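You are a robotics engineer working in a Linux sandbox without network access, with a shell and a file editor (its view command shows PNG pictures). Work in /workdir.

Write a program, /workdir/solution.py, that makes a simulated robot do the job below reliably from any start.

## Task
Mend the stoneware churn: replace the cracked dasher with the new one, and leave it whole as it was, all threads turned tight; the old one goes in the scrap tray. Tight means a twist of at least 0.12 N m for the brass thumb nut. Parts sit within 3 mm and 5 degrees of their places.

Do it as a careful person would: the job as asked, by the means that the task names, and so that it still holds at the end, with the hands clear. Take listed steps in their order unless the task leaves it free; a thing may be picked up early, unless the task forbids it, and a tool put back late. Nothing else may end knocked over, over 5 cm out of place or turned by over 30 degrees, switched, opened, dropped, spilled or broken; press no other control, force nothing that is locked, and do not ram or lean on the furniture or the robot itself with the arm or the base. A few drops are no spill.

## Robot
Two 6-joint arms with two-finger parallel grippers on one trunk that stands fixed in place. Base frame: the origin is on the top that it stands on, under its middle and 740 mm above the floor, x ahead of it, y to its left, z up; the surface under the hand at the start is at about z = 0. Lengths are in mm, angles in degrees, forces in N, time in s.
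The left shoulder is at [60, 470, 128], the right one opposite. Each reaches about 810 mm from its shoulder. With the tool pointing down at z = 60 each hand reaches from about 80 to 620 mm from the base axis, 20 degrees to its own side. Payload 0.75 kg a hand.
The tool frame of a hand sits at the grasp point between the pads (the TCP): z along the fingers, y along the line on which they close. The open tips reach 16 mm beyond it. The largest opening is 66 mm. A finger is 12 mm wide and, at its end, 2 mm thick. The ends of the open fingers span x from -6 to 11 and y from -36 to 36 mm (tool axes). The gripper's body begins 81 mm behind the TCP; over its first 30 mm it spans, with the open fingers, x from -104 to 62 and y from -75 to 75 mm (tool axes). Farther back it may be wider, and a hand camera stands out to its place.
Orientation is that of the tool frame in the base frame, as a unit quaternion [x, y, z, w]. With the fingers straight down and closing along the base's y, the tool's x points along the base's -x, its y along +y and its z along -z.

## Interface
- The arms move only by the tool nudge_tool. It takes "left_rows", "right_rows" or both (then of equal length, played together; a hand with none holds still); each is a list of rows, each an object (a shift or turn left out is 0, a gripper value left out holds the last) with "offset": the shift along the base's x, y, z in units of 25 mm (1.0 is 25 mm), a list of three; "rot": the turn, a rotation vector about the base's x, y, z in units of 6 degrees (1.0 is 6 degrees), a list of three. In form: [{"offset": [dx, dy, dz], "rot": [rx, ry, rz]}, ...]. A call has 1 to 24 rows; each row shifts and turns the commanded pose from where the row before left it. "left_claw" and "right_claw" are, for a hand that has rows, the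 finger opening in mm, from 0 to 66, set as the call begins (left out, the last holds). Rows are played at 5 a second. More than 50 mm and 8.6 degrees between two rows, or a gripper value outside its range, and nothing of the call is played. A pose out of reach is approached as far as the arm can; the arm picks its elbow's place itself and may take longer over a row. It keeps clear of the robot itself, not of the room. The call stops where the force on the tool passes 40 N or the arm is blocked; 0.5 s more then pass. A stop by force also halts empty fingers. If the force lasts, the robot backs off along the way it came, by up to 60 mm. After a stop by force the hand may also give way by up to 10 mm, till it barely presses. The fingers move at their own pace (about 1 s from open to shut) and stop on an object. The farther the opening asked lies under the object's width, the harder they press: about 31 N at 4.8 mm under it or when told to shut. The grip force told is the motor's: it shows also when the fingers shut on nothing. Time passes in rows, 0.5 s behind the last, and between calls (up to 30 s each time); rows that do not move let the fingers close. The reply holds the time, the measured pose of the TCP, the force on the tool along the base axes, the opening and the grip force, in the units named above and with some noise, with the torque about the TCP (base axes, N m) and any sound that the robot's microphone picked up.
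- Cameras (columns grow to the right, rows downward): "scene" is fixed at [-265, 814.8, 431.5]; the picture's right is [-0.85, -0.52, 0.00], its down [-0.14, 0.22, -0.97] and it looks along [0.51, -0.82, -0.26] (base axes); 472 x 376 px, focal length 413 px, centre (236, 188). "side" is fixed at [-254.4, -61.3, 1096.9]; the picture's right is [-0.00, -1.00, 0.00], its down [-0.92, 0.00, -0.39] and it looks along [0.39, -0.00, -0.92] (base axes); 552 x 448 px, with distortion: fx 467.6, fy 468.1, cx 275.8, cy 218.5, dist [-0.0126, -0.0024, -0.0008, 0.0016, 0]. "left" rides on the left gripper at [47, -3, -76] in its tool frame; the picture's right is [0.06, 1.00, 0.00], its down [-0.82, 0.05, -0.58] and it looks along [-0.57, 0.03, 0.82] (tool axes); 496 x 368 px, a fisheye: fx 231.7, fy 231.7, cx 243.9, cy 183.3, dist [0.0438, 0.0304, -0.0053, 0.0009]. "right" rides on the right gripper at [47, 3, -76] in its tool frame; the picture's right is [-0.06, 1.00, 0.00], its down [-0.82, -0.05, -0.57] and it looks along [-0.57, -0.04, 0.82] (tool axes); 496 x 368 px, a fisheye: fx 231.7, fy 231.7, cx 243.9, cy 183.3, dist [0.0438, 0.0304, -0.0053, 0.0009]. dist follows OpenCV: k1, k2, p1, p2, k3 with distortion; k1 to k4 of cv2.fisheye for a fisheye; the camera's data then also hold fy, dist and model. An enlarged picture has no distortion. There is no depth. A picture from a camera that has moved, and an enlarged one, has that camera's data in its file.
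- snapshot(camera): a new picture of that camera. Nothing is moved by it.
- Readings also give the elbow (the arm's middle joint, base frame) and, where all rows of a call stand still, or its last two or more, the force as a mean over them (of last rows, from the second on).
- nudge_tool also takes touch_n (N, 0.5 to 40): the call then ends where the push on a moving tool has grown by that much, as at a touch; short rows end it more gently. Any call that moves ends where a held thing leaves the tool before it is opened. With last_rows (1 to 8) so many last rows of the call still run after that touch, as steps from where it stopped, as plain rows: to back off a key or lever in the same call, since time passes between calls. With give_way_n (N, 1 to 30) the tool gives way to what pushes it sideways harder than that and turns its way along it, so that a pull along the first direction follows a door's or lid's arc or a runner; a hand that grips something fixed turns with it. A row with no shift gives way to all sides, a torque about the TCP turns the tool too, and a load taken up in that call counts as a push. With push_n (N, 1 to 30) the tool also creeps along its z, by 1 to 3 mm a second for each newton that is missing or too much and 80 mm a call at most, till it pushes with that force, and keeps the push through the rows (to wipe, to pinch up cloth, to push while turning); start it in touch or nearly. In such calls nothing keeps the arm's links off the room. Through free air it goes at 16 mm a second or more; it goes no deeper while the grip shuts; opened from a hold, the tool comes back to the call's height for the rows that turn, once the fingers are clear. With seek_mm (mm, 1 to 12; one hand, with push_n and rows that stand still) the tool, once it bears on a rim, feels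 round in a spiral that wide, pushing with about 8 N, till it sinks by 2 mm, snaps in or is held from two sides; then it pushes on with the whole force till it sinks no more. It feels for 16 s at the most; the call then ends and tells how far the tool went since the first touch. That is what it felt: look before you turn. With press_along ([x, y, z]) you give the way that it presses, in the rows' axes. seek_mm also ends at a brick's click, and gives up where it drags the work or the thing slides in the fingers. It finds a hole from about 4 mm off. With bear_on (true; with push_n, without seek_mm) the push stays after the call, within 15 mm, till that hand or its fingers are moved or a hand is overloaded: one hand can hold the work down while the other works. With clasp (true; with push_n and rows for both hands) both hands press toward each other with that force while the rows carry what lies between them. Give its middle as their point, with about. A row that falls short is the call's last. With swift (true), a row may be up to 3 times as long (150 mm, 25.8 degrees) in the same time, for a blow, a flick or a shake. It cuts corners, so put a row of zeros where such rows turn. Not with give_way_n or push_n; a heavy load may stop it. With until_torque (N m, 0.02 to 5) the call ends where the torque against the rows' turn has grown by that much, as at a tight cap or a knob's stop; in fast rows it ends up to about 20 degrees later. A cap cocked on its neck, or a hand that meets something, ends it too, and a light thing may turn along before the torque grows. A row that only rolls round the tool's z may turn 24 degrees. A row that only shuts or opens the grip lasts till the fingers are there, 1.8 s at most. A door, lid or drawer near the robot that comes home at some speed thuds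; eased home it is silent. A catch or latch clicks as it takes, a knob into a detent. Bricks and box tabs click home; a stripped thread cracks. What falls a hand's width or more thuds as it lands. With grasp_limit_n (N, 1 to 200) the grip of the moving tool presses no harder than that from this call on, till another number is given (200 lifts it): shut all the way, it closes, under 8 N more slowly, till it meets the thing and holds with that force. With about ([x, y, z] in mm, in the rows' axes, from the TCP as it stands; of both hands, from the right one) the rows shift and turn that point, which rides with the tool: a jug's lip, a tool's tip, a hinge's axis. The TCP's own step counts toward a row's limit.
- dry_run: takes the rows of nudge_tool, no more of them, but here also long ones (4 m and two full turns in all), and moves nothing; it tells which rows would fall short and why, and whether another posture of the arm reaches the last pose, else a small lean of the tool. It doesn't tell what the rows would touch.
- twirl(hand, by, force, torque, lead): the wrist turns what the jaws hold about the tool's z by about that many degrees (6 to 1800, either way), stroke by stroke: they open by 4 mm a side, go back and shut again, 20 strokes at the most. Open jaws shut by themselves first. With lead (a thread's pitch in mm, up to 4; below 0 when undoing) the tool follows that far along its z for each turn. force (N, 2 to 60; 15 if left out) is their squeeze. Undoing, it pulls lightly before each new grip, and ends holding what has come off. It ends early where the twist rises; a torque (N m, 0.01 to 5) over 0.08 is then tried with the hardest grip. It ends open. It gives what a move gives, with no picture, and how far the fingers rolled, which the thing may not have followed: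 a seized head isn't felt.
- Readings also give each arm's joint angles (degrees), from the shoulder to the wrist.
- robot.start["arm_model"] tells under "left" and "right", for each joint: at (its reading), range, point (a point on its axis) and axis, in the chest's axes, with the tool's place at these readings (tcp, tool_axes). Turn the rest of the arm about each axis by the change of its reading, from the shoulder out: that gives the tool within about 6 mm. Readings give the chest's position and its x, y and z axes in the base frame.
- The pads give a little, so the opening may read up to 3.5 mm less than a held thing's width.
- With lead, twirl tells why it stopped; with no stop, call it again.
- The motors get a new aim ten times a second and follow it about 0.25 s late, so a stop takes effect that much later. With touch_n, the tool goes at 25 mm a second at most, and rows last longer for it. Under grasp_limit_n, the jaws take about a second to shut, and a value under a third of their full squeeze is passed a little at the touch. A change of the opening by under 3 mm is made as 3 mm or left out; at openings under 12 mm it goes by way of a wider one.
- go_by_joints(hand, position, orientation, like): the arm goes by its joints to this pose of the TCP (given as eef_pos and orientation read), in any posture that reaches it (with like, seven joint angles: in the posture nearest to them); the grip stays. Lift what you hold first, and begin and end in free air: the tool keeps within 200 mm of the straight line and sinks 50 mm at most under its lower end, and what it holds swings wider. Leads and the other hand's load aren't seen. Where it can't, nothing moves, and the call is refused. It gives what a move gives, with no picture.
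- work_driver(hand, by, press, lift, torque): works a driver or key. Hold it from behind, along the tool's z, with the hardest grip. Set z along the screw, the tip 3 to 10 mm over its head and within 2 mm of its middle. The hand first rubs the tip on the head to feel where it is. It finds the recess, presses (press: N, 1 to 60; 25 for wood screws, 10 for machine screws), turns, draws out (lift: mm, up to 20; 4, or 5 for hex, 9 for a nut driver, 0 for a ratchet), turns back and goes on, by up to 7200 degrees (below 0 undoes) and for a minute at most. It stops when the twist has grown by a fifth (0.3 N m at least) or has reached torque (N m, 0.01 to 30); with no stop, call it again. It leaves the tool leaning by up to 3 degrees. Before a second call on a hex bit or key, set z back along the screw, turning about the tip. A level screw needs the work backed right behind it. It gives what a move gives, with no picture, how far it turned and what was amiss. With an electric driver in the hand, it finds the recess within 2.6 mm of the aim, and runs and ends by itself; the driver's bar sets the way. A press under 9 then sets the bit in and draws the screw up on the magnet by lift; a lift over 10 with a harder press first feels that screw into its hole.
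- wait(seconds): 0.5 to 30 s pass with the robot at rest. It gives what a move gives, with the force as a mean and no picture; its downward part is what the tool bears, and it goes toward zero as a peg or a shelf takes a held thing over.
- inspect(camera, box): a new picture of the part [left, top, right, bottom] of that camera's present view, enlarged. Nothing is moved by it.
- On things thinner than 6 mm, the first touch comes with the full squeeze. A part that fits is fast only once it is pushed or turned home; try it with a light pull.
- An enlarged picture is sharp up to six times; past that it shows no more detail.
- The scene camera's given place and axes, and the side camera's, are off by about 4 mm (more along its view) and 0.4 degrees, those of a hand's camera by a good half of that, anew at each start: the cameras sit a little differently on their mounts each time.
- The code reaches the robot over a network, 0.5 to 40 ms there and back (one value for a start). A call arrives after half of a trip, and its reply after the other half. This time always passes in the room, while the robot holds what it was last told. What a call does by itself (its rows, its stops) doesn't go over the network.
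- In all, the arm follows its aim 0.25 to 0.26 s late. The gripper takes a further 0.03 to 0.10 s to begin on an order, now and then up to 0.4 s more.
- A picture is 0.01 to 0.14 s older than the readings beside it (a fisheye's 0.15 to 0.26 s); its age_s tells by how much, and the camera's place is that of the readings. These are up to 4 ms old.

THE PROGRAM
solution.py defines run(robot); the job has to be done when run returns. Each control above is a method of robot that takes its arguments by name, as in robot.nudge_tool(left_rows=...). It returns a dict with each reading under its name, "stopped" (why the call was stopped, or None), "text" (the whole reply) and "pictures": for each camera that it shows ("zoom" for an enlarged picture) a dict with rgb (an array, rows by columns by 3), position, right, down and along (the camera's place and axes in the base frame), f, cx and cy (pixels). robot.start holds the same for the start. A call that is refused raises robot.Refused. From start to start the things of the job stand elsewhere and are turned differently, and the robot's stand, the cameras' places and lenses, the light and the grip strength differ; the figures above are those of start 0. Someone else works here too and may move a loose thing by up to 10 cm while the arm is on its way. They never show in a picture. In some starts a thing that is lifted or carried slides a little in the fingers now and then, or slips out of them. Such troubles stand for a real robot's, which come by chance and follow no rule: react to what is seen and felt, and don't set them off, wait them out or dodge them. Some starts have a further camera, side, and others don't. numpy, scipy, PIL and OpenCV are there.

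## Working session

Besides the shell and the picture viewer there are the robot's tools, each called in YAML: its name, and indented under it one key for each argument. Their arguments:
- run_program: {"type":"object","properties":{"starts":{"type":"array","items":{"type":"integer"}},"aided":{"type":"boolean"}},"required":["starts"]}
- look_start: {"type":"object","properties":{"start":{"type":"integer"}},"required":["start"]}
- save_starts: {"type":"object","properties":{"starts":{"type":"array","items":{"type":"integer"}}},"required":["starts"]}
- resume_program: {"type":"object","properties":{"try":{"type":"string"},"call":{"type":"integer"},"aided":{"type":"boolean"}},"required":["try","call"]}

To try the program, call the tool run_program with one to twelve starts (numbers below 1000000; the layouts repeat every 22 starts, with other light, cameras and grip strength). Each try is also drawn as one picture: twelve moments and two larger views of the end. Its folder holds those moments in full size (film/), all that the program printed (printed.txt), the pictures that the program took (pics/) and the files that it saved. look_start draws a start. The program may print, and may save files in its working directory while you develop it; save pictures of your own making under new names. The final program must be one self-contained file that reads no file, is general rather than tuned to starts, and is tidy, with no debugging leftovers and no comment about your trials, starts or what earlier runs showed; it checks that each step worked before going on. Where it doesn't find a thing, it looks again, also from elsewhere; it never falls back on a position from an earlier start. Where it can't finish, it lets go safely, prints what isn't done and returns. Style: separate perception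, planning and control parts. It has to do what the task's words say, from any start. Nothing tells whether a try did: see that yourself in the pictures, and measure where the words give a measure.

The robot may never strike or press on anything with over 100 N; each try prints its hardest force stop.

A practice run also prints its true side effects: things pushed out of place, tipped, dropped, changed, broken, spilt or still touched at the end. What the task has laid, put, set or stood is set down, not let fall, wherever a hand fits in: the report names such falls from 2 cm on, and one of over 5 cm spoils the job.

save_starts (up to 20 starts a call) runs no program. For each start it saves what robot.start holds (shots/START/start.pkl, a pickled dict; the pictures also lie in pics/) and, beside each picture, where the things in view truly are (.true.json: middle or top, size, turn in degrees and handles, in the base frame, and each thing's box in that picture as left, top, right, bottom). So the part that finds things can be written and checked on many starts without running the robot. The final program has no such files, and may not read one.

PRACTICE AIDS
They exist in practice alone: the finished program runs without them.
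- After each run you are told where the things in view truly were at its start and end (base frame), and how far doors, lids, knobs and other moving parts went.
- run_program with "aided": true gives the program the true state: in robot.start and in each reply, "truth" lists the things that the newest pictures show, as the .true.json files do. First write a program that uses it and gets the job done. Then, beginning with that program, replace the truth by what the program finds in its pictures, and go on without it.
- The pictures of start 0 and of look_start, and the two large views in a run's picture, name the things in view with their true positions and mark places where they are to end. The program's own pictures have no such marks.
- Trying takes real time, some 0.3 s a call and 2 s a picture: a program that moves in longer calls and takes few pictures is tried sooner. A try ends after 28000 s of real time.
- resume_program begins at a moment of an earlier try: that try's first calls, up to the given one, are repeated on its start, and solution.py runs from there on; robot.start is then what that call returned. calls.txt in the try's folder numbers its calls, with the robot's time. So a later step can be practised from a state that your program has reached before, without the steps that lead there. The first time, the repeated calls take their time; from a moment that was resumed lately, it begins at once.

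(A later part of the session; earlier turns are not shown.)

```bash
cd /workdir/dev; cat src/30_estimate.py src/40_scene.py
```

```text
# ============================================================================
# Perception: where the hands and the things truly are
# ============================================================================

class Linkage:
    """The joints of one arm, found in closed form from the pose of its tool."""

    def __init__(self, start, hand):
        model = start["arm_model"][hand]
        chest = frame(start["chest position"], np.array(start["chest axes"], float).T)
        points = apply(chest, list(model["point"]) + [model["tcp"]])
        self.shoulder = points[1]
        self.upper, self.fore, self.hand = norm(np.diff(points[1::2], axis=0))

    def wrist(self, T):
        return T[:3, 3] - self.hand * T[:3, 2]

    def joints(self, T):
        """A point on each joint's axis, and the axes."""
        wrist = self.wrist(T)
        span = wrist - self.shoulder
        length = min(norm(span), self.upper + self.fore - 1)
        across = unit(np.cross(UP, span))
        along = (length ** 2 + self.upper ** 2 - self.fore ** 2) / (2 * length)
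        elbow = self.shoulder + along * unit(span) + np.sqrt(self.upper ** 2 - along ** 2) * np.cross(unit(span), across)
        fore = unit(wrist - elbow)
        return ([self.shoulder, self.shoulder, elbow, wrist, wrist, wrist],
                [UP, across, across, fore, unit(np.cross(fore, T[:3, 2])), T[:3, 2]])

    def strain(self, T):
        """How awkward a pose is for the arm; infinite if it is out of range. The sag takes up some reach."""
        span = self.wrist(T) - self.shoulder
        stretch = norm(span + 18 * UP) / (self.upper + self.fore)
        if stretch > 0.985 or norm(span) < 190 or norm(span[:2]) < 125:
            return np.inf
        _, (_, across, _, fore, hinge, along) = self.joints(T)
        pitch, twist, roll = np.degrees(np.arccos(np.clip([fore @ along, across @ hinge, hinge @ T[:3, 1]], -1, 1)))
        if not 24 < pitch < 120 or twist > 75 or roll > 163:
            return np.inf
        return max(stretch - 0.9, 0) * 12 + twist / 60 + (roll / 180) ** 2

    def bent(self, T, offsets):
        """Where the tool is if the joints are off their readings by these angles."""
        result = np.eye(4)
        for point, axis, offset in zip(*self.joints(T), offsets):
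            axes = turn(axis * offset)
            result = result @ frame(point - axes @ point, axes)
        return result @ T


class World:
    """A Kalman filter over the errors of both arms and the poses of the things that stand about.

    Each arm has six joint offsets, a shift of its readings, and the pose of its camera on the tool.
    Each thing has a pose. All are kept as changes to a reference.
    """
    ARM_DOUBT = [1.5, 1.5, 1.5, 2.0, 2.0, 4.0, 1.0, 1.0, 1.0]
    MOUNT_DOUBT = [0.25, 0.25, 0.4, 0.1, 0.1, 0.1]

    def __init__(self, start):
        self.links = {hand: Linkage(start, hand) for hand in HANDS}
        self.state, self.doubt = np.zeros(0), np.zeros((0, 0))
        self.slots, self.reference = {}, {}

    def enter(self, name, reference, deviations):
        """Add an entry to the filter, or begin it anew."""
        if name not in self.slots:
            self.slots[name] = np.arange(len(deviations)) + len(self.state)
            self.state = np.pad(self.state, (0, len(deviations)))
            self.doubt = np.pad(self.doubt, (0, len(deviations)))
        slot = self.slots[name]
        self.reference[name], self.state[slot] = reference, 0
        self.doubt[slot, :] = self.doubt[:, slot] = 0
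        self.doubt[slot, slot] = np.square(deviations)

    def enter_arm(self, hand, mount):
        self.enter(hand, None, self.ARM_DOUBT)
        self.enter(hand + " camera", mount, self.MOUNT_DOUBT)

    def pose(self, name, state=None):
        return self.reference[name] @ exp6((self.state if state is None else state)[self.slots[name]])

    def tool(self, hand, reading, state=None):
        """The true pose of a tool whose pose is read."""
        errors = (self.state if state is None else state)[self.slots[hand]]
        return frame(errors[6:]) @ self.links[hand].bent(reading, errors[:6])

    def reading_at(self, hand, goal):
        """The pose that is read when the tool truly is at the goal."""
        reading = goal
        for _ in range(4):
            reading = reading @ inv(self.tool(hand, reading)) @ goal
        return reading

    def camera(self, hand, reading, state=None):
        return self.tool(hand, reading, state) @ self.pose(hand + " camera", state)

    def expect(self, hand, reading, name):
        """The pose of a thing in a hand's camera, and its derivative by the state."""
        def relative(state):
            return inv(self.camera(hand, reading, state)) @ self.pose(name, state)

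        T = relative(self.state)
        slopes = np.zeros((6, len(self.state)))
        for i in np.concatenate([self.slots[key] for key in (hand, hand + " camera", name)]):
            state = self.state.copy()
            state[i] += SMALL_STEP
            slopes[:, i] = log6(inv(T) @ relative(state)) / SMALL_STEP
        return T, slopes

    def loosen(self, name, deviations):
        slot = self.slots[name][:len(deviations)]
        self.doubt[slot, slot] += np.square(deviations)

    def learn(self, sight, name, shape, fit, period):
        """Move towards a fit that was made with a loose guess, unless it can't be true."""
        guess, slopes = self.expect(sight.hand, sight.reading, name)
        change = log6(inv(guess) @ nearest_turn(fit.pose, guess, period))
        weight = np.linalg.inv(slopes @ self.doubt @ slopes.T + fit.doubt + model_doubt(shape, guess))
        plausible = change @ weight @ change < 40
        if plausible:
            self.state = self.state + self.doubt @ slopes.T @ weight @ change
        return plausible

    def observe(self, sight, name, shape, blockers):
        """Fit a thing where it is expected and, if its outline matches, learn from it."""
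        saved = self.state.copy()
        for final in (False, True):
            guess, slopes = self.expect(sight.hand, sight.reading, name)
            doubt = slopes @ self.doubt @ slopes.T + model_doubt(shape, guess)
            fit = sight.view.fit(shape, guess, doubt, blockers)
            change = log6(inv(guess) @ fit.pose)
            gain = self.doubt @ slopes.T @ np.linalg.inv(doubt)
            self.state = self.state + gain @ change
            if fit.good and (final or norm(change) < 2):
                self.doubt = self.doubt - gain @ (doubt - fit.doubt) @ gain.T
                return fit
        self.state = saved
        return fit


def model_doubt(shape, T):
    """What the filter leaves unexplained in a pose: most along the line of sight, and for small things."""
    points = shape.edges[:, :3]
    middle, size = points.mean(0), np.sqrt(points.var(0).sum())
    sight = inv(T)[:3, 3] - middle
    doubt = covariance([0.15] * 3, [0.04 + 3 / size] * 3)
    doubt[:3, :3] += np.outer(sight, sight) * (0.1 / size) ** 2
    lever = np.eye(6)
    lever[:3, 3:] = np.radians(np.cross(np.eye(3), middle))
    return lever @ doubt @ lever.T
# ============================================================================
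# Perception: finding the things, and keeping track of them
# ============================================================================

CELL = 5.0
GRID = np.stack(np.meshgrid(np.arange(-400, 720, CELL), np.arange(-750, 755, CELL), indexing="ij"), -1)


class Sight(NamedTuple):
    """A picture from a hand's camera, with the readings of that hand."""
    hand: str
    reading: np.ndarray
    opening: float
    view: View


class Scene:
    """Where all things are. A thing stands on the table, and is in the filter, or rides on the churn or in a hand."""

    def __init__(self, world):
        self.world = world
        self.standing = []
        self.riding = {}    # name: carrier, and pose on it
        self.readings = {}  # the newest of each hand
        self.room = self.table = None

    def pose(self, name):
        if name in HANDS:
            return self.world.tool(name, self.readings[name])
        if name in self.riding:
            carrier, offset = self.riding[name]
            return self.pose(carrier) @ offset
        return self.world.pose(name)

    def carrier(self, name):
        return self.riding.get(name, (None,))[0]

    def held(self, hand):
        return next((name for name in self.riding if self.carrier(name) == hand), None)

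    def names(self):
        return self.standing + [name for name in self.riding if self.carrier(name) in (*HANDS, *self.standing)]

    def forget(self, name):
        self.riding.pop(name, None)
        self.standing = [other for other in self.standing if other != name]

    def stand(self, name, T, doubt):
        """Note a thing as standing level at about this pose."""
        self.forget(name)
        self.standing.append(name)
        spin = doubt if KINDS[name].period else 0.01
        self.world.enter(name, upright(*T[:3, 3], yaw_of(T)), [doubt, doubt, 0.2, 0.1, 0.1, spin])

    def ride(self, name, carrier, offset):
        self.forget(name)
        self.riding[name] = (carrier, offset)

    def shape(self, name):
        """The shape of a thing with those that ride on it."""
        shape = Shape().add(KINDS[name].shape)
        for other, (carrier, offset) in self.riding.items():
            if carrier == name:
                shape.add(KINDS[other].shape, offset)
        return shape

    def camera(self, sight):
        return self.world.camera(sight.hand, sight.reading)

    def relative(self, sight, name):
        """The pose of a thing in the camera's frame."""
        if self.carrier(name) == sight.hand:
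            return inv(self.world.pose(sight.hand + " camera")) @ self.riding[name][1]
        return inv(self.camera(sight)) @ self.pose(name)

    def blockers(self, sight, name):
        """What may hide a thing and its riders, in the camera's frame."""
        solids = finger_shadow(sight.opening).placed(inv(self.world.pose(sight.hand + " camera")))
        for other in self.names():
            if name not in (other, self.carrier(other)):
                solids += KINDS[other].shape.placed(self.relative(sight, other))
        return solids + ROBOT.placed(inv(self.camera(sight)))

    def showing(self, sight, name):
        """The points of a thing that should show, in the camera's frame, and their share of its outline."""
        T = self.relative(sight, name)
        points, _, _, seen = sight.view.visible(self.shape(name), T, self.blockers(sight, name))
        return apply(T, points), seen

    def observe(self, sight, name):
        """Check a standing thing in a picture; this also refines its pose and the errors of the arm."""
        self.world.loosen(sight.hand, [0.03] * 6)
        self.world.loosen(name, [0.3, 0.3])
        return self.world.observe(sight, name, self.shape(name), self.blockers(sight, name)).good

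    def measure(self, sight, name, shift, height, tilt, turns=(0,)):
        """Measure how a thing sits on its carrier, given how far it may be off."""
        kind, T, blockers = KINDS[name], self.relative(sight, name), self.blockers(sight, name)
        doubt = covariance(shift, shift, height, tilt, tilt, 5 if kind.period else 0.01)
        fit = max((sight.view.fit(kind.shape, T @ upright(yaw=yaw), doubt, blockers) for yaw in turns), key=lambda f: f.match)
        if fit.match > 0.6:
            carrier, offset = self.riding[name]
            self.riding[name] = (carrier, offset @ inv(T) @ fit.pose)
        return fit.match > 0.6

    def evidence(self, sight, colours, colour, z):
        """A map of the table that tells where a colour shows at this height."""
        points = apply(inv(self.camera(sight)), np.dstack([GRID, np.full(GRID.shape[:2], z)]))
        pixels = np.where(points[..., 2:] > 0, sight.view.pixels(points), -9)
        return cv2.remap(colours[colour], pixels.astype(np.float32), None, cv2.INTER_LINEAR)

    def map_table(self, sights):
        """Note how far the table reaches, and how much bare room there is round each cell of it."""
        green = np.max([self.evidence(sight, sight.view.colours(), "green", 0) for sight in sights], 0) > 0.5
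        self.room = CELL * cv2.distanceTransform(np.uint8(green), cv2.DIST_L2, 5)
        low, high = np.percentile(GRID[self.room > 30], [0.3, 99.7], axis=0)
        self.table = ((GRID > low - 30) & (GRID < high + 30)).all(-1)

    def free_room(self, without=()):
        """For each cell, how far it lies from the robot's feet and from the things that stand about."""
        feet = np.abs(GRID) * (0, 1) + np.maximum(GRID, 60) * (1, 0)
        room = np.minimum(norm(GRID) - 48, np.where(GRID[..., 0] > -150, norm(feet - (60, 470)) - 100, 999))
        for name in self.standing:
            if name not in without:
                room = np.minimum(room, KINDS[name].distance(self.pose(name), GRID))
        return room

    def propose(self, sights, name, count):
        """The standing poses at which the colours of the pictures speak most for a thing."""
        kind, colours = KINDS[name], [sight.view.colours() for sight in sights]
        room = self.table * self.free_room((name, "tray") if name == "old dasher" else (name,))
        layers = []
        for colour, points in kind.marks:
            maps = np.array([self.evidence(*pair, colour, points[0, 2]) for pair in zip(sights, colours)])
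            if colour == "green":
                layers.append(np.where(room > 0, 2 * np.maximum(maps.max(0), 0), np.float32(1)))
            else:
                layers.append((room > 0) * maps.sum(0) / np.maximum(np.abs(maps).sum(0), 1))
        yaws = np.arange(0, max(kind.period, 1), 5 if name == "leaflet" else 10)
        scores = np.array([sum(gather(layer, apply(upright(yaw=yaw), points)) for layer, (_, points) in zip(layers, kind.marks))
                           for yaw in yaws])
        scores[:, room < 0.2 * kind.radius] = 0
        poses = []
        while len(poses) < count and scores.max() > 0.35 * (len(layers) + 1):
            k, i, j = np.unravel_index(scores.argmax(), scores.shape)
            poses.append(upright(*GRID[i, j], 0, yaws[k]))
            similar = np.abs(wrap(yaws - yaws[k], max(kind.period, 1))) < (50 if kind.period == 90 else 30)
            scores[similar[:, None, None] & (norm(GRID - GRID[i, j]) < 0.4 * kind.radius + 10)] = 0
        return poses

    def detect(self, sight, name):
        """The best fit of a thing standing anywhere in a picture, or None."""
        kind, shape, blockers = KINDS[name], self.shape(name), self.blockers(sight, name)
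        yaws = {90: range(0, 90, 15), 180: range(0, 360, 90)}.get(kind.period, (0,))
        doubt, fits = covariance(6, 6, 5, 1.7, 1.7, 6 if kind.period else 0.01), []
        for T in self.propose([sight], name, 3):
            for yaw in yaws:
                fit = sight.view.fit(shape, inv(self.camera(sight)) @ T @ upright(yaw=yaw), doubt, blockers)
                if fit.match > 0.45:
                    fits.append(sight.view.fit(shape, fit.pose, doubt / 4, blockers))
        return max([fit for fit in fits if fit.good and fit.seen > 0.45], key=lambda fit: fit.match, default=None)

    def find(self, sight, name):
        """Search a picture for a thing, wherever it stands, and note its pose."""
        fit = self.detect(sight, name)
        if fit is None:
            return False
        lesson = (sight, name, self.shape(name), fit, KINDS[name].period)
        if name not in self.standing or not self.world.learn(*lesson):
            T = self.camera(sight) @ fit.pose
            if name in self.standing:
                T = nearest_turn(T, self.pose(name), KINDS[name].period)
            self.stand(name, upright(*T[:2, 3], 0, yaw_of(T)), 50)
            self.world.learn(*lesson)
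        return self.observe(sight, name)

    def find_by_colour(self, sights, name):
        for T in self.propose(sights, name, 1):
            self.stand(name, T, 5)
            return True
        return False


def gather(layer, points):
    """For each cell of a map, the map's mean over some points round that cell."""
    cells = np.round(points[:, :2] / CELL).astype(int)
    half = np.abs(cells).max()
    kernel = np.zeros((2 * half + 1,) * 2, np.float32)
    np.add.at(kernel, tuple((cells + half).T), 1 / len(points))
    return cv2.filter2D(layer, -1, kernel, borderType=cv2.BORDER_CONSTANT)
```

```bash
cd /workdir/dev; cat src/50_plan.py src/60_control.py
```

```text
# ============================================================================
# Planning
# ============================================================================

FLIP = np.diag([1.0, -1.0, -1.0])


def hand_at(place, heading, lean=0.0):
    """A tool pose with the camera towards the heading, leaning its back that way by the given angle."""
    return frame(place, turn((0, 0, heading)) @ turn((0, lean, 0)) @ FLIP)


def polar(link, T):
    """A tool pose as seen from the shoulder: bearing, radius, height, the roll and two leans."""
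    span = T[:3, 3] - link.shoulder
    swing = bearing(span)
    angles = Rotation.from_matrix(turn((0, 0, -swing - 180)) @ T[:3, :3] @ FLIP).as_euler("ZYX", degrees=True)
    return np.r_[swing, norm(span[:2]), T[2, 3], angles]


def from_polar(link, p):
    axes = turn((0, 0, p[0] + 180)) @ Rotation.from_euler("ZYX", p[3:], degrees=True).as_matrix() @ FLIP
    return frame(np.r_[link.shoulder[:2] + ring(p[1], 1, p[0])[0], p[2]], axes)


def between(A, B, share):
    return frame(A[:3, 3] + share * (B[:3, 3] - A[:3, 3]), turn(share * turn_of(B[:3, :3] @ A[:3, :3].T)) @ A[:3, :3])


def line(A, B, step=25.0, swing=6.0):
    count = int(max(norm(B[:3, 3] - A[:3, 3]) / step, norm(turn_of(B[:3, :3] @ A[:3, :3].T)) / swing)) + 1
    return [between(A, B, (k + 1) / count) for k in range(count)]


def arc(link, A, B, step=30.0, swing=7.0):
    """Poses from A to B that swing round the shoulder and keep the wrist within its range."""
    a, b = polar(link, A), polar(link, B)
    d = b - a
    length = norm([np.radians(d[0]) * max(a[1], b[1]), d[1], d[2]])
    count = int(max(length / step, (abs(d[0] + d[3]) + norm(d[4:])) / swing)) + 1
    return [from_polar(link, a + d * (k + 1) / count) for k in range(count)]


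def backed(T, distance):
    """A tool pose drawn back along the fingers."""
    return T @ frame((0, 0, -distance))


def hand_points(opening):
    """Points on the body of the hand, and on its fingers."""
    palm = [(x, y, z) for x in np.linspace(-104, 66, 8) for y in np.linspace(-75, 75, 7) for z in (-78, -160)
            if abs(y) < 60 or -60 < x < 45]
    wrist = np.vstack([at_height(ring(45, 8), z) for z in (-200, -245)])
    depths = np.arange(-44, 17, 5)
    blades = [(x * np.interp(z, (-45, 16), (24, 6)), side * (opening / 2 + np.interp(z, (-45, -20, 16), (45, 18, 3))), z)
              for x, side, z in product((-1, 1), (-1, 1), depths)]
    return np.vstack([palm, wrist, [(70, -20, -66), (70, 20, -66)]]), np.array(blades)


class Planner:
    """Chooses hands, grasps, places, viewpoints and routes."""
    LEANS = (0, 10, 20, 30)
    ROOM = 12.0

    def __init__(self, scene):
        self.scene, self.links = scene, scene.world.links

    def inward(self, hand, T):
        """The heading from a place to the shoulder."""
        return bearing(self.links[hand].shoulder - T[:3, 3])

    def nearest_hand(self, T):
        return min(HANDS, key=lambda hand: norm((self.links[hand].shoulder - T[:3, 3])[:2]))

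    def station(self, hand, swing=5.0, radius=270.0, lean=0.0, height=330.0):
        """A pose above all things, swung towards the middle by an angle."""
        link = self.links[hand]
        return from_polar(link, [-swing * np.sign(link.shoulder[1]), radius, height, 0, lean, 0])

    def overlook(self, hand, T, shift=0.0):
        """A pose above all things, from which the surroundings of a place show clear of the fingers."""
        link = self.links[hand]
        swing, distance = polar(link, T)[:2]
        radius = np.clip(distance - 30, 220, 430)
        lean = np.clip((distance - radius - 30) / 8, -10, 25)
        return from_polar(link, [swing + np.degrees(shift / radius), radius, 310, 0, lean, 0])

    def obstacles(self, without=()):
        scene = self.scene
        return sum((KINDS[name].shape.placed(scene.pose(name)) for name in scene.names()
                    if scene.carrier(name) not in HANDS and not {name, scene.carrier(name)} & set(without)), ROBOT.solids)

    def clearance(self, hand, poses, opening):
        """How near the hand, with what it holds, comes to anything at these poses."""
        points, held = np.vstack(hand_points(opening)), self.scene.held(hand)
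        if held:
            points = np.vstack([points, apply(self.scene.riding[held][1], KINDS[held].shape.edges[::3, :3])])
        solids = self.obstacles()
        return min(depth_outside(apply(T, points), solids).min() for T in poses)

    def judge(self, hand, name, place, support):
        """A function that tells how awkward a tool pose is for taking or leaving a part at a place."""
        kind, link = KINDS[name], self.links[hand]
        body, blades = hand_points(kind.opening)
        for_body, for_blades = self.obstacles([name]), self.obstacles([name, support])
        lift = kind.entry + 14 - kind.seat if support == "churn" else 50

        def cost(T):
            strain = max(link.strain(T), link.strain(raised(T, lift)))
            if strain == np.inf:
                return strain
            room = min(depth_outside(apply(T, body), for_body).min(), depth_outside(apply(T, blades), for_blades).min())
            return strain + 10 / room if room > 6 else np.inf
        return cost

    def grasps(self, hand, name, place, support, lean):
        """The workable grasps of a part at a place, each with its cost, the best first."""
        if name == "crank":
            headings = [yaw_of(place) + turned for turned in (180, 160, 200, 0)]
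        else:
            headings = self.inward(hand, place) + np.arange(-120, 121, 20)
        cost, point = self.judge(hand, name, place, support), apply(place, KINDS[name].grip * UP)
        poses = [hand_at(point, heading, lean) for heading in headings]
        extras = (0, 0.6, 0.6, 1.2) if name == "crank" else np.zeros(len(poses))
        return ranked((cost(T) + extra + lean / 15, T) for T, extra in zip(poses, extras))

    def placings(self, hand, name, offset, place, support):
        """The workable tool poses that bring a held part to a place, each with its cost, the best first."""
        cost = self.judge(hand, name, place, support)
        yaws = {"lid": (0,), "crank": (0, 180)}.get(name) if support == "churn" else None
        poses = [place @ upright(yaw=yaw) @ inv(offset) for yaw in yaws or range(0, 360, 15)]
        return ranked((cost(T), T) for T in poses)

    def transfer(self, name, source, target, hands=HANDS):
        """The best way to carry a part between two places, each a pose and a support: cost, hand and grasp."""
        options = []
        for hand in hands:
            for lean in self.LEANS:
                if min(options, default=[np.inf], key=first)[0] < lean / 15:
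                    break
                for cost, T in self.grasps(hand, name, *source, lean)[:None if name in ("lid", "crank") else 1]:
                    options += [(cost + more, hand, T) for more, _ in
                                self.placings(hand, name, inv(T) @ source[0], *target)[:1]]
        return min(options, default=None, key=first)

    def free_spots(self, name, margin):
        """Places on the bare table with room for a part, and that room."""
        room = np.minimum(self.scene.room, self.scene.free_room([name]))[::4, ::4] - KINDS[name].radius
        return GRID[::4, ::4][room > margin], room[room > margin]

    def parking(self, name, hand):
        """Where to keep a part for a while: handy, but out of the way. Room is left for larger parts to come."""
        taken = []
        larger = [other for other in ("lid", "crank") if name in ("nut", "crank") and self.scene.carrier(other) == "churn"]
        for part in [other for other in larger if other != name] + [name]:
            spots, room = self.free_spots(part, 10)
            for spot, radius in taken:
                room = np.minimum(room, norm(spots - spot) - radius - KINDS[part].radius)
            own, other = (norm(spots - self.links[h].shoulder[:2]) for h in sorted(HANDS, key=lambda h: h != hand))
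            costs = (np.abs(own - 300) + np.maximum(680 - other, 0) + 0.5 * np.maximum(150 - spots[:, 0], 0)
                     + 4 * np.maximum(65 - room, 0) + 0.4 * norm(spots - self.scene.pose("churn")[:2, 3]))
            for k in costs.argsort()[:60]:
                place = upright(*spots[k], 0, self.inward(hand, upright(*spots[k])) + 180)
                if room[k] > 10 and any(cost < 1.2 for cost, _ in self.grasps(hand, part, place, None, 0)):
                    taken.append((spots[k], KINDS[part].radius))
                    break
            else:
                raise Trouble(f"there is no room on the table for the {part}")
        return place

    def relay(self, name, source, target):
        """A place where one hand can leave a part for the other, with the cost of both ways; or None."""
        spots, room = self.free_spots(name, 12)
        farther = np.max([norm(spots - link.shoulder[:2]) for link in self.links.values()], 0)
        options = []
        for k in (farther + 3 * np.maximum(35 - room, 0) + np.maximum(160 - norm(spots), 0)).argsort()[:12]:
            stop = (upright(*spots[k]), None)
            legs = [self.transfer(name, a, b, hands=[self.nearest_hand(end[0])])
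                    for a, b, end in ((source, stop, source), (stop, target, target))]
            if all(legs):
                options.append((legs[0][0] + legs[1][0] + 15 / room[k], stop[0]))
        return min(options, default=None, key=first)

    def viewpoint(self, sight, name, base):
        """Near a pose of the hand, the one from which a thing shows best."""
        hand, ahead = sight.hand, unit(base[:3, 0] * (1, 1, 0))
        options = []
        for back, side, up in product((0, 50, 110), (0, -170, 170), (0, 40)):
            shift = back * ahead + side * np.cross(UP, ahead) + up * UP
            T = frame(shift) @ base
            if self.links[hand].strain(T) < np.inf and self.clearance(hand, [T], sight.opening) > self.ROOM - 2:
                seen = self.scene.showing(sight._replace(reading=self.scene.world.reading_at(hand, T)), name)[1]
                options.append((norm(shift) / 700 - min(seen, 0.75), T))
        return min(options, default=(0, base), key=first)[1]

    def route(self, hand, start, goal, opening):
        """Poses from start to goal that keep clear of everything, as low and short as can be."""
        link = self.links[hand]

        def lifted(T, height, radius):
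            p = polar(link, T)
            p[1:3] = min(p[1], radius), max(p[2], height)
            while p[1] > 250 and norm(link.wrist(from_polar(link, p)) - link.shoulder) > 0.96 * (link.upper + link.fore):
                p[1] -= 10
            return from_polar(link, p)

        needed = min(self.ROOM + 8, self.clearance(hand, [start, goal], opening) - 3)
        top, best = max(start[2, 3], goal[2, 3]), (-np.inf, None)
        for rise, radius in product((None, 0, 40, 80, 130, 200, 280), (999, 330, 250)):
            stops = [start, goal] if rise is None else [start, lifted(start, top + rise, radius), lifted(goal, top + rise, radius), goal]
            poses = [T for A, B in zip(stops, stops[1:]) if norm(log6(inv(A) @ B)) > 1 for T in arc(link, A, B)] or [goal]
            room = self.clearance(hand, poses, opening)
            if room >= needed:
                return poses
            best = max(best, (room, poses), key=first)
        if best[0] < min(3, needed - 3):
            raise Trouble("there is no clear way for the hand")
        return best[1]


def first(option):
    return option[0]


def ranked(options):
    return sorted((option for option in options if option[0] < np.inf), key=first)
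# ============================================================================
# Control: one arm
# ============================================================================

class Arm:
    """One arm, moved in true poses.

    Every order is a change from where the tool is read to be, so repeating it works off sag and friction.
    """

    def __init__(self, robot, scene, planner, hand):
        self.robot, self.scene, self.planner, self.hand = robot, scene, planner, hand
        self.world, self.link = scene.world, scene.world.links[hand]
        self.note(robot.start)
        self.aim = self.reading[:3, :3]
        if self.aim[2, 2] < -0.999:
            self.aim = hand_at((0, 0, 0), yaw_of(self.aim))[:3, :3]
        self.lens = View(robot.start["pictures"][hand])
        fit = self.lens.fit(fingers(self.opening), inv(self.lens.pose) @ self.reading, covariance([3] * 3, [0.25] * 3))
        self.world.enter_arm(hand, inv(fit.pose))

    def note(self, reply):
        self.reply, self.opening = reply, reply[self.hand + "_opening"]
        self.force, self.torque = reply[self.hand + "_force"], reply[self.hand + "_wrist_torque"]
        axes = Rotation.from_quat(reply[self.hand + "_orientation"]).as_matrix()
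        self.reading = self.scene.readings[self.hand] = frame(reply[self.hand + "_eef_pos"], axes)

    @property
    def pose(self):
        return self.world.tool(self.hand, self.reading)

    def play(self, rows, claw=None, **options):
        """Play rows. Tells whether they ran to their end."""
        if claw is not None:
            options[self.hand + "_claw"] = float(claw)
        for start in range(0, len(rows), 24):
            self.note(self.robot.nudge_tool(**{self.hand + "_rows": rows[start:start + 24]}, **options))
            if self.reply["stopped"]:
                self.aim = self.reading[:3, :3]
                return False
            for row in rows[start:start + 24]:
                self.aim = turn(6 * np.array(row.get("rot", (0, 0, 0)))) @ self.aim
        return True

    def grip(self, opening, rise=0.0):
        self.play([{"offset": [0, 0, rise / 25]}, {}], claw=opening)

    def roll(self, angle, rise=0.0, step=22.0, rest=0, **options):
        """Turn the last joint alone; seen from above, a positive angle is anticlockwise."""
        count = int(abs(angle) / step) + 1
        row = {"rot": (self.aim[:, 2] * -angle / count / 6).tolist(), "offset": [0, 0, rise / count / 25]}
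        return self.play([row] * count + [{}] * rest, **options)

    def follow(self, poses, rest=0, **options):
        readings = [self.reading] + [self.world.reading_at(self.hand, T) for T in poses]
        rows = [{"offset": ((B[:3, 3] - A[:3, 3]) / 25).tolist(), "rot": (turn_of(B[:3, :3] @ A[:3, :3].T) / 6).tolist()}
                for C, D in zip(readings, readings[1:]) for A, B in pairs([C] + line(C, D, 45, 8))]
        return self.play(rows + [{}] * rest, **options)

    def move(self, goal, **options):
        return self.follow(line(self.pose, goal), **options)

    def travel(self, goal, claw=None):
        """Go to a pose by a clear route, with a halt shortly before it to make up for the sag."""
        poses = self.planner.route(self.hand, self.pose, goal, max(self.opening, claw or 0))
        for leg, rest in ((poses[:-2], 0), (poses[-2:], 2)) if len(poses) > 5 else ((poses, 2),):
            if not self.follow(leg, rest, claw=claw):
                raise Trouble("the hand met something on its way")

    def wiggle(self, radius, twist):
        """Stir the hand round a small level circle, turning it to and fro."""
        share = np.linspace(0, 1, 23)
        size = np.minimum(1, 6 * np.minimum(share, 1 - share))
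        path = at_height(ring(radius, 11)[np.arange(23) % 11] * size[:, None], 0)
        angles = twist * size * np.sin(7 * np.pi * share)
        self.play([{"offset": (step / 25).tolist(), "rot": [0, 0, angle / 6]}
                   for step, angle in zip(np.diff(path, axis=0), np.diff(angles))])

    def sight(self, name=None):
        """A new picture; with a name, an enlarged one of that thing."""
        sight = Sight(self.hand, self.reading, self.opening, self.lens)
        points = self.scene.showing(sight, name)[0] if name else []
        if len(points):
            pixels = self.lens.pixels(points)
            low, high = np.clip([pixels.min(0) - 16, pixels.max(0) + 16], 0, self.lens.size)
            if (high - low).max() < 240:
                reply = self.robot.inspect(camera=self.hand, box=np.r_[low, high].tolist())
                return sight._replace(view=View(reply["pictures"]["zoom"]))
        return sight._replace(view=View(self.robot.snapshot(camera=self.hand)["pictures"][self.hand]))


class Stroke:
    """A straight move in small steps that holds a point of the tool on its line and notices when it is held up."""

    def __init__(self, arm, way, point=(0, 0, 0)):
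        self.arm, self.way, self.point = arm, way, point
        self.lag = 0.0            # how far the orders have run ahead of the tool
        self.drag = np.zeros(3)   # sideways orders that the tool hasn't followed
        self.friction = 9.0 if way[2] > 0 else 5.5   # the most force against the way that is read in free air

    @property
    def place(self):
        return apply(self.arm.pose, self.point)

    @property
    def push(self):
        return -self.way @ self.arm.force - self.friction

    def sideways(self, vector):
        return vector - (vector @ self.way) * self.way

    def gap(self, goal):
        return (apply(goal, self.point) - self.place) @ self.way

    def miss(self, goal):
        return self.sideways(apply(goal, self.point) - self.place)

    def account(self, start, ordered):
        went = self.place - start
        self.drag += self.sideways(ordered - went)
        self.lag = max(0.0, self.lag + (ordered - went) @ self.way)
        if went @ self.way > max(2.0, 0.9 * ordered @ self.way):
            self.lag, self.friction = 0.0, self.friction + np.clip(self.push, 0, 1)

    def step(self, goal, length):
        """Small corrections are left to the wrist, since the large joints stick."""
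        start, drag = self.place, self.drag + self.miss(goal)
        shift = limited(drag, 7) - self.drag
        lever = start - self.arm.link.wrist(self.arm.pose)
        axes = turn(np.degrees(np.cross(lever, shift) / (lever @ lever))) @ self.arm.pose[:3, :3]
        lean = limited(self.sideways(turn_of(axes @ goal[:3, :3].T)), 0.7)
        target = frame(start + shift + length * self.way, turn(lean) @ goal[:3, :3]) @ frame(-np.array(self.point))
        if not self.arm.move(target):
            raise Trouble("the hand was stopped")
        self.account(start, shift + length * self.way)

    def line_up(self, goal, tolerance):
        for _ in range(5):
            if norm(self.miss(goal)) < tolerance:
                break
            self.step(goal, 0)

    def run(self, goal, pace, press=4.5, tolerance=1.5):
        """Go on to a goal, slowing down near it. Tells whether it was reached before the tool pressed on something."""
        while self.gap(goal) > tolerance:
            if self.push > press and self.lag > 1 or self.lag > 30:
                return False
            self.step(goal, min(max(0.6 * self.gap(goal), min(self.gap(goal), 6), 2.5), pace))
        return True

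    def work_in(self, goal, pace, twist):
        """Go on to a goal, stirring where the held part catches."""
        for radius in (2.5, 3.5, 4.5, 6):
            if self.run(goal, pace):
                return True
            start = self.place
            self.arm.wiggle(radius, twist)
            self.account(start, np.zeros(3))
        return self.run(goal, pace)
```

```bash
cd /workdir/dev; cat src/70_job.py; cat build.py dbg.py tape.py
```

```text
# ============================================================================
# Control: the job
# ============================================================================

class Job:
    STROKE = 300.0   # of the wrist on the nut
    PITCH = 1.0      # of its thread
    PLAY = 6.0       # of the crank on the hexagon

    def __init__(self, robot):
        self.scene = Scene(World(robot.start))
        self.planner = Planner(self.scene)
        self.arms = {hand: Arm(robot, self.scene, self.planner, hand) for hand in HANDS}
        self.active = None
        self.home_yaw = {}   # of the parts on the churn, as they were

    def use(self, hand):
        """Give one arm the table: the other goes aside."""
        if self.active not in (None, hand):
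            self.arms[self.active].travel(self.planner.station(self.active), claw=66)
        self.active = hand
        return self.arms.get(hand)

    def churn_arm(self):
        return self.use(self.planner.nearest_hand(self.scene.pose("churn")))

    # ---- looking ----

    def survey(self):
        """Look the table over with both hands, and learn the errors of the arms on the churn."""
        scene, sights = self.scene, []
        for hand, arm in self.arms.items():
            arm.travel(self.planner.station(hand), claw=66)
            sights.append(arm.sight())
        for hand in HANDS:
            for station in ((55, 220, -10), (105, 220, -10), (65, 400)):
                self.use(hand).travel(self.planner.station(hand, *station))
                sights.append(self.arms[hand].sight())
        scene.map_table(sights)
        for name in ("stud", "old dasher", "lid", "crank", "nut"):
            scene.ride(name, "churn", upright(z=KINDS[name].seat))
        sights += self.search("churn", scene.propose(sights, "churn", 4))
        other = next(hand for hand in HANDS if hand != self.active)
        sights += self.search("churn", [scene.pose("churn")], other)
        scene.map_table(sights)
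        for name in ("leaflet", "tray"):
            scene.find_by_colour(sights, name)
        self.search("tray", scene.propose(sights, "tray", 3))
        self.search("new dasher", scene.propose(sights, "new dasher", 6))

    def spot(self, sight, name):
        """Look for a standing thing in a picture, first where it was."""
        if name == "tray":
            return self.scene.find_by_colour([sight], name)
        return name in self.scene.standing and self.scene.observe(sight, name) or self.scene.find(sight, name)

    def search(self, name, places, hand=None):
        """Look for a thing from above at some likely places, and then from beside them."""
        sights = []
        for shift, place in product((0, 90, -90), places):
            arm = self.use(hand or self.planner.nearest_hand(place))
            arm.travel(self.planner.overlook(arm.hand, place, shift))
            sights.append(arm.sight())
            if self.scene.find_by_colour(sights, name) if name == "tray" else self.scene.find(sights[-1], name):
                return sights
        raise Trouble(f"the {name} isn't to be seen")

    def check(self, arm, name):
        """Look at a standing thing from where the hand is. If it was moved, the plan is void."""
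        before, sight = self.scene.pose(name), arm.sight()
        if not self.spot(sight, name):
            self.search(name, [before], arm.hand)
            raise Trouble(f"the {name} wasn't where it had been")
        if norm((self.scene.pose(name) - before)[:2, 3]) > 25:
            raise Trouble(f"the {name} was moved")
        return sight

    def regard(self, arm, name, near):
        """Go to a good view of a standing thing, near a pose, and check it."""
        arm.travel(self.planner.viewpoint(Sight(arm.hand, arm.reading, arm.opening, arm.lens), name, near))
        return self.check(arm, name)

    def gauge(self, arm, name, sight=None):
        """Measure how a part sits on the churn."""
        shift, height, tilt = {"stud": (0.8, 0.1, 0.1), "lid": (1.5, 0.7, 0.5), "crank": (0.8, 1, 3),
                               "nut": (0.6, 1, 1)}.get(name, (0.6, 0.3, 0.3))
        sight = sight or arm.sight(name)
        turns = range(0, 360, 12) if KINDS[name].period else ()
        if not (self.scene.measure(sight, name, shift, height, tilt)
                or self.scene.measure(sight, name, 2, 4, 3, turns or (0,))):
            raise Trouble(f"the {name} doesn't show in its place")
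        return self.scene.riding[name][1]

    def gauge_held(self, arm, name):
        """Measure how a part sits in the hand."""
        if arm.opening < 0.5 * KINDS[name].width:
            raise Trouble(f"the {name} slipped out of the hand")
        sight = arm.sight(name)
        if not (self.scene.measure(sight, name, 1.5, 1.5, 2) or self.scene.measure(sight, name, 5, 6, 10)):
            raise Trouble(f"the {name} doesn't show in the hand")
        return self.scene.riding[name][1]

    def get_to_know_churn(self):
        """Close looks with the hand turned three ways tell the churn, its parts and the wrist apart."""
        arm = self.churn_arm()
        for roll, height in ((0, 215), (70, 205), (-70, 205)):
            churn = self.scene.pose("churn")
            arm.travel(hand_at(apply(churn, height * UP), self.planner.inward(arm.hand, churn) + roll), claw=50)
            sight = self.check(arm, "churn")
            for name in ("crank", "lid", "nut"):
                self.home_yaw[name] = yaw_of(self.gauge(arm, name, sight))
        self.scene.ride("old dasher", "churn", upright(z=KINDS["old dasher"].seat, yaw=self.home_yaw["crank"]))

    # ---- taking and leaving ----

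    def take_hold(self, arm, name, grasp):
        """Close the fingers on a part, with the hand turned as in a planned grasp."""
        scene, kind = self.scene, KINDS[name]
        seated, planned_yaw = scene.carrier(name) == "churn", yaw_of(scene.pose(name))

        def goal():
            T = scene.pose(name)
            turned = yaw_of(T) - planned_yaw if name == "crank" else 0
            return frame(apply(T, kind.grip * UP), turn((0, 0, turned)) @ grasp[:3, :3])

        if abs(arm.opening - kind.opening) > 3:
            arm.grip(kind.opening)
        if seated:
            self.regard(arm, "churn", backed(grasp, 55))
        if not seated or norm((arm.pose - backed(goal(), 55))[:3, 3]) > 20:
            arm.travel(backed(goal(), 55 if seated else 70))
        if seated:
            self.gauge(arm, name)
        else:
            self.check(arm, name)
        stroke = Stroke(arm, grasp[:3, 2])
        if not seated:
            stroke.run(goal(), 25, tolerance=32)
            arm.play([{}])
            self.check(arm, name)
        if not stroke.run(goal(), 25) and stroke.gap(goal()) > 3:
            raise Trouble(f"the fingers didn't get down round the {name}")
        stroke.line_up(goal(), 1.6)
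        arm.grip(0)
        if not -4.5 < arm.opening - kind.width < 3:
            raise Trouble(f"the fingers didn't close on the {name}")

    def pick(self, arm, name, grasp):
        scene, kind = self.scene, KINDS[name]
        self.take_hold(arm, name, grasp)
        height = kind.entry + 14 - scene.riding[name][1][2, 3] if name in scene.riding else 45
        start = arm.pose
        scene.ride(name, arm.hand, inv(start) @ scene.pose(name))
        stroke = Stroke(arm, UP)
        if not (stroke.run(raised(start, height), 7, 10, height - 5) and stroke.run(raised(start, height + 20), 22, 10, 20)):
            raise Trouble(f"the {name} didn't come off")
        arm.play([{}])
        self.gauge_held(arm, name)

    def let_go(self, arm, name, ease=0.0):
        arm.grip(KINDS[name].opening, ease)
        arm.move(backed(arm.pose, 60), rest=2)

    def placing(self, arm, name, place, support):
        options = self.planner.placings(arm.hand, name, self.scene.riding[name][1], place, support)
        if not options:
            raise Trouble(f"the hand can't bring the {name} to its place")
        return options[0][1]

    def set_down(self, arm, name, place, support):
        """Stand the held part on the table or in the tray."""
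        scene = self.scene
        if support == "tray":
            self.regard(arm, "tray", raised(self.placing(arm, name, place, support), 130))
            place = raised(scene.pose("tray"), 4)
        goal = self.placing(arm, name, place, support)
        arm.travel(raised(goal, 50))
        place = goal @ scene.riding[name][1]
        goal = place @ inv(self.gauge_held(arm, name))
        stroke = Stroke(arm, -UP)
        if not stroke.run(goal, 25, tolerance=9):
            raise Trouble(f"something is under the {name}")
        stroke.run(raised(goal, -5), 3.5, 3)
        left_at = scene.pose(name)
        scene.stand(name, upright(*left_at[:2, 3], place[2, 3], yaw_of(left_at)), 2)
        self.let_go(arm, name, 4)
        self.check(arm, name)

    def seat_pose(self, name):
        """Where a part belongs, lined up with what it goes over."""
        scene, kind = self.scene, KINDS[name]
        churn, guide = scene.pose("churn"), scene.pose(self.guide(name))
        point = apply(guide, (0, 0, 111 if name in ("lid", "crank") else 5))
        yaw = yaw_of(guide) if name == "crank" else yaw_of(churn) + self.home_yaw.get(name, 0)
        return upright(*point[:2], churn[2, 3] + kind.seat, yaw)

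    @staticmethod
    def guide(name):
        return "new dasher" if name in ("lid", "crank") else "stud"

    def fit_on(self, arm, name):
        """Lower the held part over the rod until it is on its seat; the nut only until it sits on the thread."""
        scene, kind = self.scene, KINDS[name]
        entry = kind.entry - kind.seat
        hover = (153 + 14) - kind.seat
        goal = self.placing(arm, name, self.seat_pose(name), "churn")
        turned = yaw_of(inv(self.seat_pose(name)) @ goal @ scene.riding[name][1])

        def aim():
            return self.seat_pose(name) @ upright(yaw=turned) @ inv(scene.riding[name][1])

        self.regard(arm, "churn", raised(goal, hover + 10))
        self.gauge(arm, self.guide(name))
        arm.travel(raised(aim(), hover))
        self.gauge_held(arm, name)
        goal = aim()
        stroke = Stroke(arm, -UP, scene.riding[name][1][:3, 3])
        stroke.run(raised(goal, entry + 4), 5)
        stroke.line_up(goal, 0.4 if name in ("crank", "nut") else 0.7)
        twist = 5 if name == "crank" else 0
        if name == "nut":
            if stroke.work_in(raised(goal, 8), 2.5, twist):
                stroke.run(goal, 2.5, 3)
        elif stroke.work_in(raised(goal, max(entry - 17, 3)), 3, twist) and stroke.work_in(raised(goal, 6), 16, twist):
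            stroke.run(raised(goal, -4), 3.5, 3)
        if stroke.gap(goal) > (8.5 if name == "nut" else 3.5) or arm.opening < 0.5 * kind.width:
            raise Trouble(f"the {name} didn't go down to its seat")
        left_at = inv(scene.pose("churn")) @ scene.pose(name)
        scene.ride(name, "churn", upright(*left_at[:2, 3], 148 if name == "nut" else kind.seat, yaw_of(left_at)))
        scene.world.loosen("churn", [1.5, 1.5, 0, 0, 0, 1])
        self.let_go(arm, name, 4)
        self.check(arm, "churn")
        if self.gauge(arm, name)[2, 3] - kind.seat > (8.5 if name == "nut" else 2.5):
            raise Trouble(f"the {name} isn't on its seat")

    def target(self, name, where):
        if where == "churn":
            return self.seat_pose(name), where
        if where == "tray":
            return raised(self.scene.pose("tray"), 4), where
        return self.planner.parking(name, self.planner.nearest_hand(self.scene.pose("churn"))), None

    def plan(self, name, where):
        """The hand, grasp and target for the next leg of a part's way."""
        planner, scene = self.planner, self.scene
        source, target = (scene.pose(name), scene.carrier(name)), self.target(name, where)
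        way = planner.transfer(name, source, target)
        if way is None or way[0] > 2.5:
            relay = planner.relay(name, source, target)
            if relay and (way is None or relay[0] + 0.5 < way[0]):
                target = (relay[1], "relay")
                way = planner.transfer(name, source, target, [planner.nearest_hand(source[0])])
        if way is None:
            raise Trouble(f"no hand can carry the {name} to the {where}")
        return way[1], way[2], target

    def bring(self, name, where):
        """Bring a part to the churn, the tray or the table."""
        for _ in range(3):
            hand, grasp, (place, support) = self.plan(name, where)
            arm = self.use(hand)
            self.pick(arm, name, grasp)
            if support == "churn":
                self.fit_on(arm, name)
            else:
                self.set_down(arm, name, place, support)
            if support != "relay":
                return

    # ---- turning ----

    def over_nut(self, arm, roll):
        nut = self.scene.pose("nut")
        return hand_at(apply(nut, KINDS["nut"].grip * UP), self.planner.inward(arm.hand, nut) + roll)

    def nut_height(self, arm):
        sight = self.check(arm, "churn")
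        return self.gauge(arm, "nut", sight)[2, 3] - KINDS["nut"].seat

    def regrip_nut(self, arm, roll):
        """Let go of the nut, turn the wrist back and look; gives the height of the nut over its seat."""
        arm.grip(KINDS["nut"].opening)
        arm.roll(roll - polar(arm.link, arm.pose)[3], rest=1)
        height = self.nut_height(arm)
        for _ in range(3):
            arm.move(self.over_nut(arm, roll))
            if norm((self.over_nut(arm, roll) - arm.pose)[:2, 3]) < 0.9:
                break
        return height

    def undo_nut(self):
        arm, spare = self.churn_arm(), 2
        self.take_hold(arm, "nut", self.over_nut(arm, -self.STROKE / 2))
        for _ in range(14):
            arm.roll(self.STROKE, rise=self.PITCH * self.STROKE / 360)
            if self.regrip_nut(arm, -self.STROKE / 2) > 4.6:
                spare -= 1
            if spare < 0:
                return self.let_go(arm, "nut")
            arm.grip(0)
        raise Trouble("the nut doesn't come up its thread")

    def tighten_nut(self):
        arm, height = self.churn_arm(), 6.0
        self.take_hold(arm, "nut", self.over_nut(arm, self.STROKE / 2))
        for _ in range(16):
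            ran = arm.roll(-self.STROKE, rise=-self.PITCH * self.STROKE / 360, step=22 if height > 1.8 else 6, until_torque=0.2)
            twist = abs(arm.torque[2])
            height = self.regrip_nut(arm, self.STROKE / 2)
            if not ran and height < 1.2:
                return self.let_go(arm, "nut")
            arm.grip(0)
        raise Trouble("the nut doesn't get tight")

    def turn_crank_home(self):
        """Turn the crank to where it pointed; going a little past leaves the dasher in line with it."""
        for _ in range(3):
            off = wrap(self.home_yaw["crank"] - yaw_of(self.scene.riding["crank"][1]))
            if abs(off) < 2.5:
                return
            arm, crank = self.churn_arm(), self.scene.pose("crank")
            angle = off + np.sign(off) * self.PLAY
            grasps = [(cost + (polar(arm.link, T)[3] + angle) ** 2 / 9000, T)
                      for cost, T in self.planner.grasps(arm.hand, "crank", crank, "churn", 0)
                      if abs(polar(arm.link, T)[3] + angle) < 163]
            if not grasps:
                raise Trouble("the hand can't turn the crank")
            self.take_hold(arm, "crank", min(grasps, key=first)[1])
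            arm.roll(angle, step=8)
            arm.roll(off - angle)
            for name in ("crank", "new dasher"):
                offset = self.scene.riding[name][1]
                self.scene.ride(name, "churn", upright(yaw=self.home_yaw["crank"] - yaw_of(offset)) @ offset)
            self.let_go(arm, "crank")
            self.check(arm, "churn")
            self.gauge(arm, "crank")
        raise Trouble("the crank doesn't point where it did")


def run(robot):
    job = Job(robot)
    job.survey()
    job.get_to_know_churn()
    job.undo_nut()
    for name in ("nut", "crank", "lid"):
        job.bring(name, "table")
    job.bring("old dasher", "tray")
    for name in ("new dasher", "lid", "crank"):
        job.bring(name, "churn")
    job.turn_crank_home()
    job.bring("nut", "churn")
    job.tighten_nut()
    job.gauge(job.churn_arm(), "crank")
    job.turn_crank_home()
    job.use(None)
import sys,glob
# build.py [extra files...] -> /workdir/solution.py
parts=[open(f).read().strip('\n') for f in sorted(glob.glob('/workdir/dev/src/*.py'))]
parts+=[open(f).read().strip('\n') for f in sys.argv[1:]]
open('/workdir/solution.py','w').write('\n\n\n'.join(parts)+'\n')
open('/workdir/dev/core.py','w').write('\n\n\n'.join(open(f).read().strip('\n') for f in sorted(glob.glob('/workdir/dev/src/*.py')))+'\n')
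# ---- development logging ----
import pickle,traceback,functools,sys,time
WALL=open('wall.txt','w')
np.set_printoptions(precision=1,suppress=True,linewidth=250)
LOG=open('log.txt','w');DEPTH=[0];TRUTH={}
TN={'churn':'stoneware churn','tray':'scrap tray','new dasher':'new dasher','old dasher':'cracked dasher','lid':'wooden churn lid','crank':'red churn crank','nut':'brass thumb nut','leaflet':'leaflet'}
def log(*a): print(TAPE.n,'%.1f %.1f'%(time.time()%1e5,time.process_time()),a[0],file=WALL,flush=True);print('%4d'%TAPE.n,' '*DEPTH[0],*a,file=LOG,flush=True)
def fm(x):
    if isinstance(x,np.ndarray) and x.shape==(4,4):return '<%s|%.0f t%.1f>'%(x[:3,3],yaw_of(x),min(tilt_of(x),180-tilt_of(x)))
    if isinstance(x,Arm):return x.hand
    if isinstance(x,Sight):return 'sight'
    if isinstance(x,(list,tuple)):return '('+','.join(fm(y) for y in x[:4])+')'
    if isinstance(x,float):return '%.2f'%x
    return str(x)
def tru(name):
    t=TRUTH.get(TN.get(name))
    return '' if not t else 'TRUE(%d) %s z%s yaw %s tilt %s'%(t['n'],t['centre'][:2],t['foot_top_z'],t['yaw'],t['tilt'])
def traced(cls,name):
    f=getattr(cls,name)
    @functools.wraps(f)
    def g(s,*a,**k):
        log('>',name,*[fm(x) for x in a]);DEPTH[0]+=1
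        try:r=f(s,*a,**k)
        except Exception as e:
            DEPTH[0]-=1;log('!',name,repr(e));raise
        DEPTH[0]-=1
        if r is not None:log('<',name,fm(r))
        return r
    setattr(cls,name,g)
for n in list(vars(Job)):
    if not n.startswith('_') and callable(vars(Job)[n]) and not isinstance(vars(Job)[n],staticmethod) and n not in('use','churn_arm','spot','check','gauge','gauge_held','seat_pose','over_nut','nut_height','placing','target'):traced(Job,n)
_note=Arm.note
def note(s,reply):
    _note(s,reply)
    for t in reply.get('truth') or []:
        if 'centre' in t:TRUTH[t['name']]={**t,'n':TAPE.n}
Arm.note=note
_play=Arm.play
def play(s,rows,claw=None,**o):
    r=_play(s,rows,claw,**o);fr=sys._getframe(1);chain=[]
    while fr and len(chain)<3:
        if fr.f_code.co_name not in('follow','move','g'):chain.append(fr.f_code.co_name)
        fr=fr.f_back
    MSG[:]=['.',s.hand[0],chain[0],fm(s.pose),'F',np.round(s.force).astype(int),'Tz %.2f'%s.torque[2],'op %.1f'%s.opening,s.reply['stopped'] or '']
    if chain[0]!='step' or not r:log(*MSG)
    return r
MSG=[]
Arm.play=play
_step=Stroke.step
def step(st,goal,length):
    _step(st,goal,length);log('.',MSG[1],'s%.1f'%length,MSG[3],MSG[5],'gap %.1f %s lag %.1f push %.0f'%(st.gap(goal),st.miss(goal)[:2],st.lag,st.push))
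Stroke.step=step
def draw(view,items,blockers=(),sc=2):
    im=cv2.resize(view.rgb,None,fx=sc,fy=sc,interpolation=cv2.INTER_CUBIC)
    for shape,T in items:
        P,tg,w,_=view.visible(shape,T,blockers)
        if not len(P):continue
        uv,n=view.project(T,P,tg);off,st=view.edges_near(uv,n,2)
        for q,o,s in zip(uv,off,st):
            cv2.circle(im,tuple(np.round(((q+.5)*sc-.5)*8).astype(int)),12,(0,255,255) if abs(o)<1 and s>5 else (255,0,255),-1,cv2.LINE_AA,3)
    return im
FITS=[]
_fit=View.fit
def fit(s,*a,**k):
    r=_fit(s,*a,**k);FITS.append(r);return r
View.fit=fit
def watched(name):
    f=getattr(Scene,name)
    def g(s,sight,thing,*a):
        del FITS[:];old=s.pose(thing) if thing in s.names() else None
        r=f(s,sight,thing,*a);b=FITS[-1] if name=='observe' else max(FITS,key=lambda x:x.match,default=Fit(0,0,0,0))
        known=thing in s.names()
        log('#',name,thing,r,'m %.2f s %.2f'%(b.match,b.seen),fm(s.pose(thing)) if known else '','d %s'%log6(inv(old)@s.pose(thing)) if old is not None else '','off '+fm(s.riding[thing][1]) if name=='measure' else '',tru(thing))
        if known and os.environ.get('DRAW'):
            im=draw(sight.view,[(s.shape(thing),s.relative(sight,thing))],s.blockers(sight,thing));cv2.putText(im,'%d %s %s %.2f'%(TAPE.n,name,thing,b.match),(5,28),0,1,(255,255,0),2)
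            cv2.imwrite('f%04d_%s_%s.jpg'%(TAPE.n,name,thing.replace(' ','')),im[:,:,::-1])
        return r
    setattr(Scene,name,g)
for n in('observe','measure','find'):watched(n)
_fbc=Scene.find_by_colour
def fbc(s,sights,name):
    r=_fbc(s,sights,name);log('# colour',name,r,fm(s.pose(name)) if r else '',tru(name));return r
Scene.find_by_colour=fbc
_run0=run
def run(robot):
    try:_run0(robot)
    except Exception:
        log(traceback.format_exc());print(traceback.format_exc().strip().split('\n')[-1][-200:])
# ---- record / replay ----
import os,pickle,json
def _pack(r):
    r=dict(r)
    if r.get('pictures'): r['pictures']={k:{**p,'rgb':cv2.imencode('.png',np.ascontiguousarray(p['rgb']))[1]} for k,p in r['pictures'].items()}
    return r
def _unpack(r):
    r=dict(r)
    if r.get('pictures'): r['pictures']={k:{**p,'rgb':cv2.imdecode(p['rgb'],1)} for k,p in r['pictures'].items()}
    return r
def read_tape(path):
    out=[]
    with open(path,'rb') as f:
        while True:
            try: out.append(pickle.load(f))
            except EOFError: return out
class TapeEnd(BaseException): pass
class Tape:
    def __init__(s,robot,src=None,upto=None):
        s.robot=robot;s.old=[];s.n=0
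        s.Refused=getattr(robot,'Refused',KeyError)
        if robot is not None and os.path.exists('/workdir/dev/resume.txt') and robot.start.get('t',1)>0.5:
            src,upto=open('/workdir/dev/resume.txt').read().split();upto=int(upto)
        if src: s.old=read_tape(f'/workdir/runs/{src}/tape.pkl')[:None if upto is None else upto+1]
        s.f=open('tape.pkl','wb') if robot is not None else None
        s.start=_unpack(s.old[0][2]) if s.old else robot.start
        s.save('start',{},s.start)
    def save(s,name,kw,r):
        if s.f: pickle.dump((name,kw,_pack(r)),s.f);s.f.flush()
    def __getattr__(s,name):
        def call(**kw):
            s.n+=1
            if s.n<len(s.old):
                assert s.old[s.n][0]==name,(s.n,name,s.old[s.n][0])
                r=_unpack(s.old[s.n][2])
            elif s.robot is None: raise TapeEnd()
            else: r=getattr(s.robot,name)(**kw)
            s.save(name,kw,r)
            return r
        return call
_run=run
def run(robot):
    global TAPE
    TAPE=Tape(robot)
    _run(TAPE)
```

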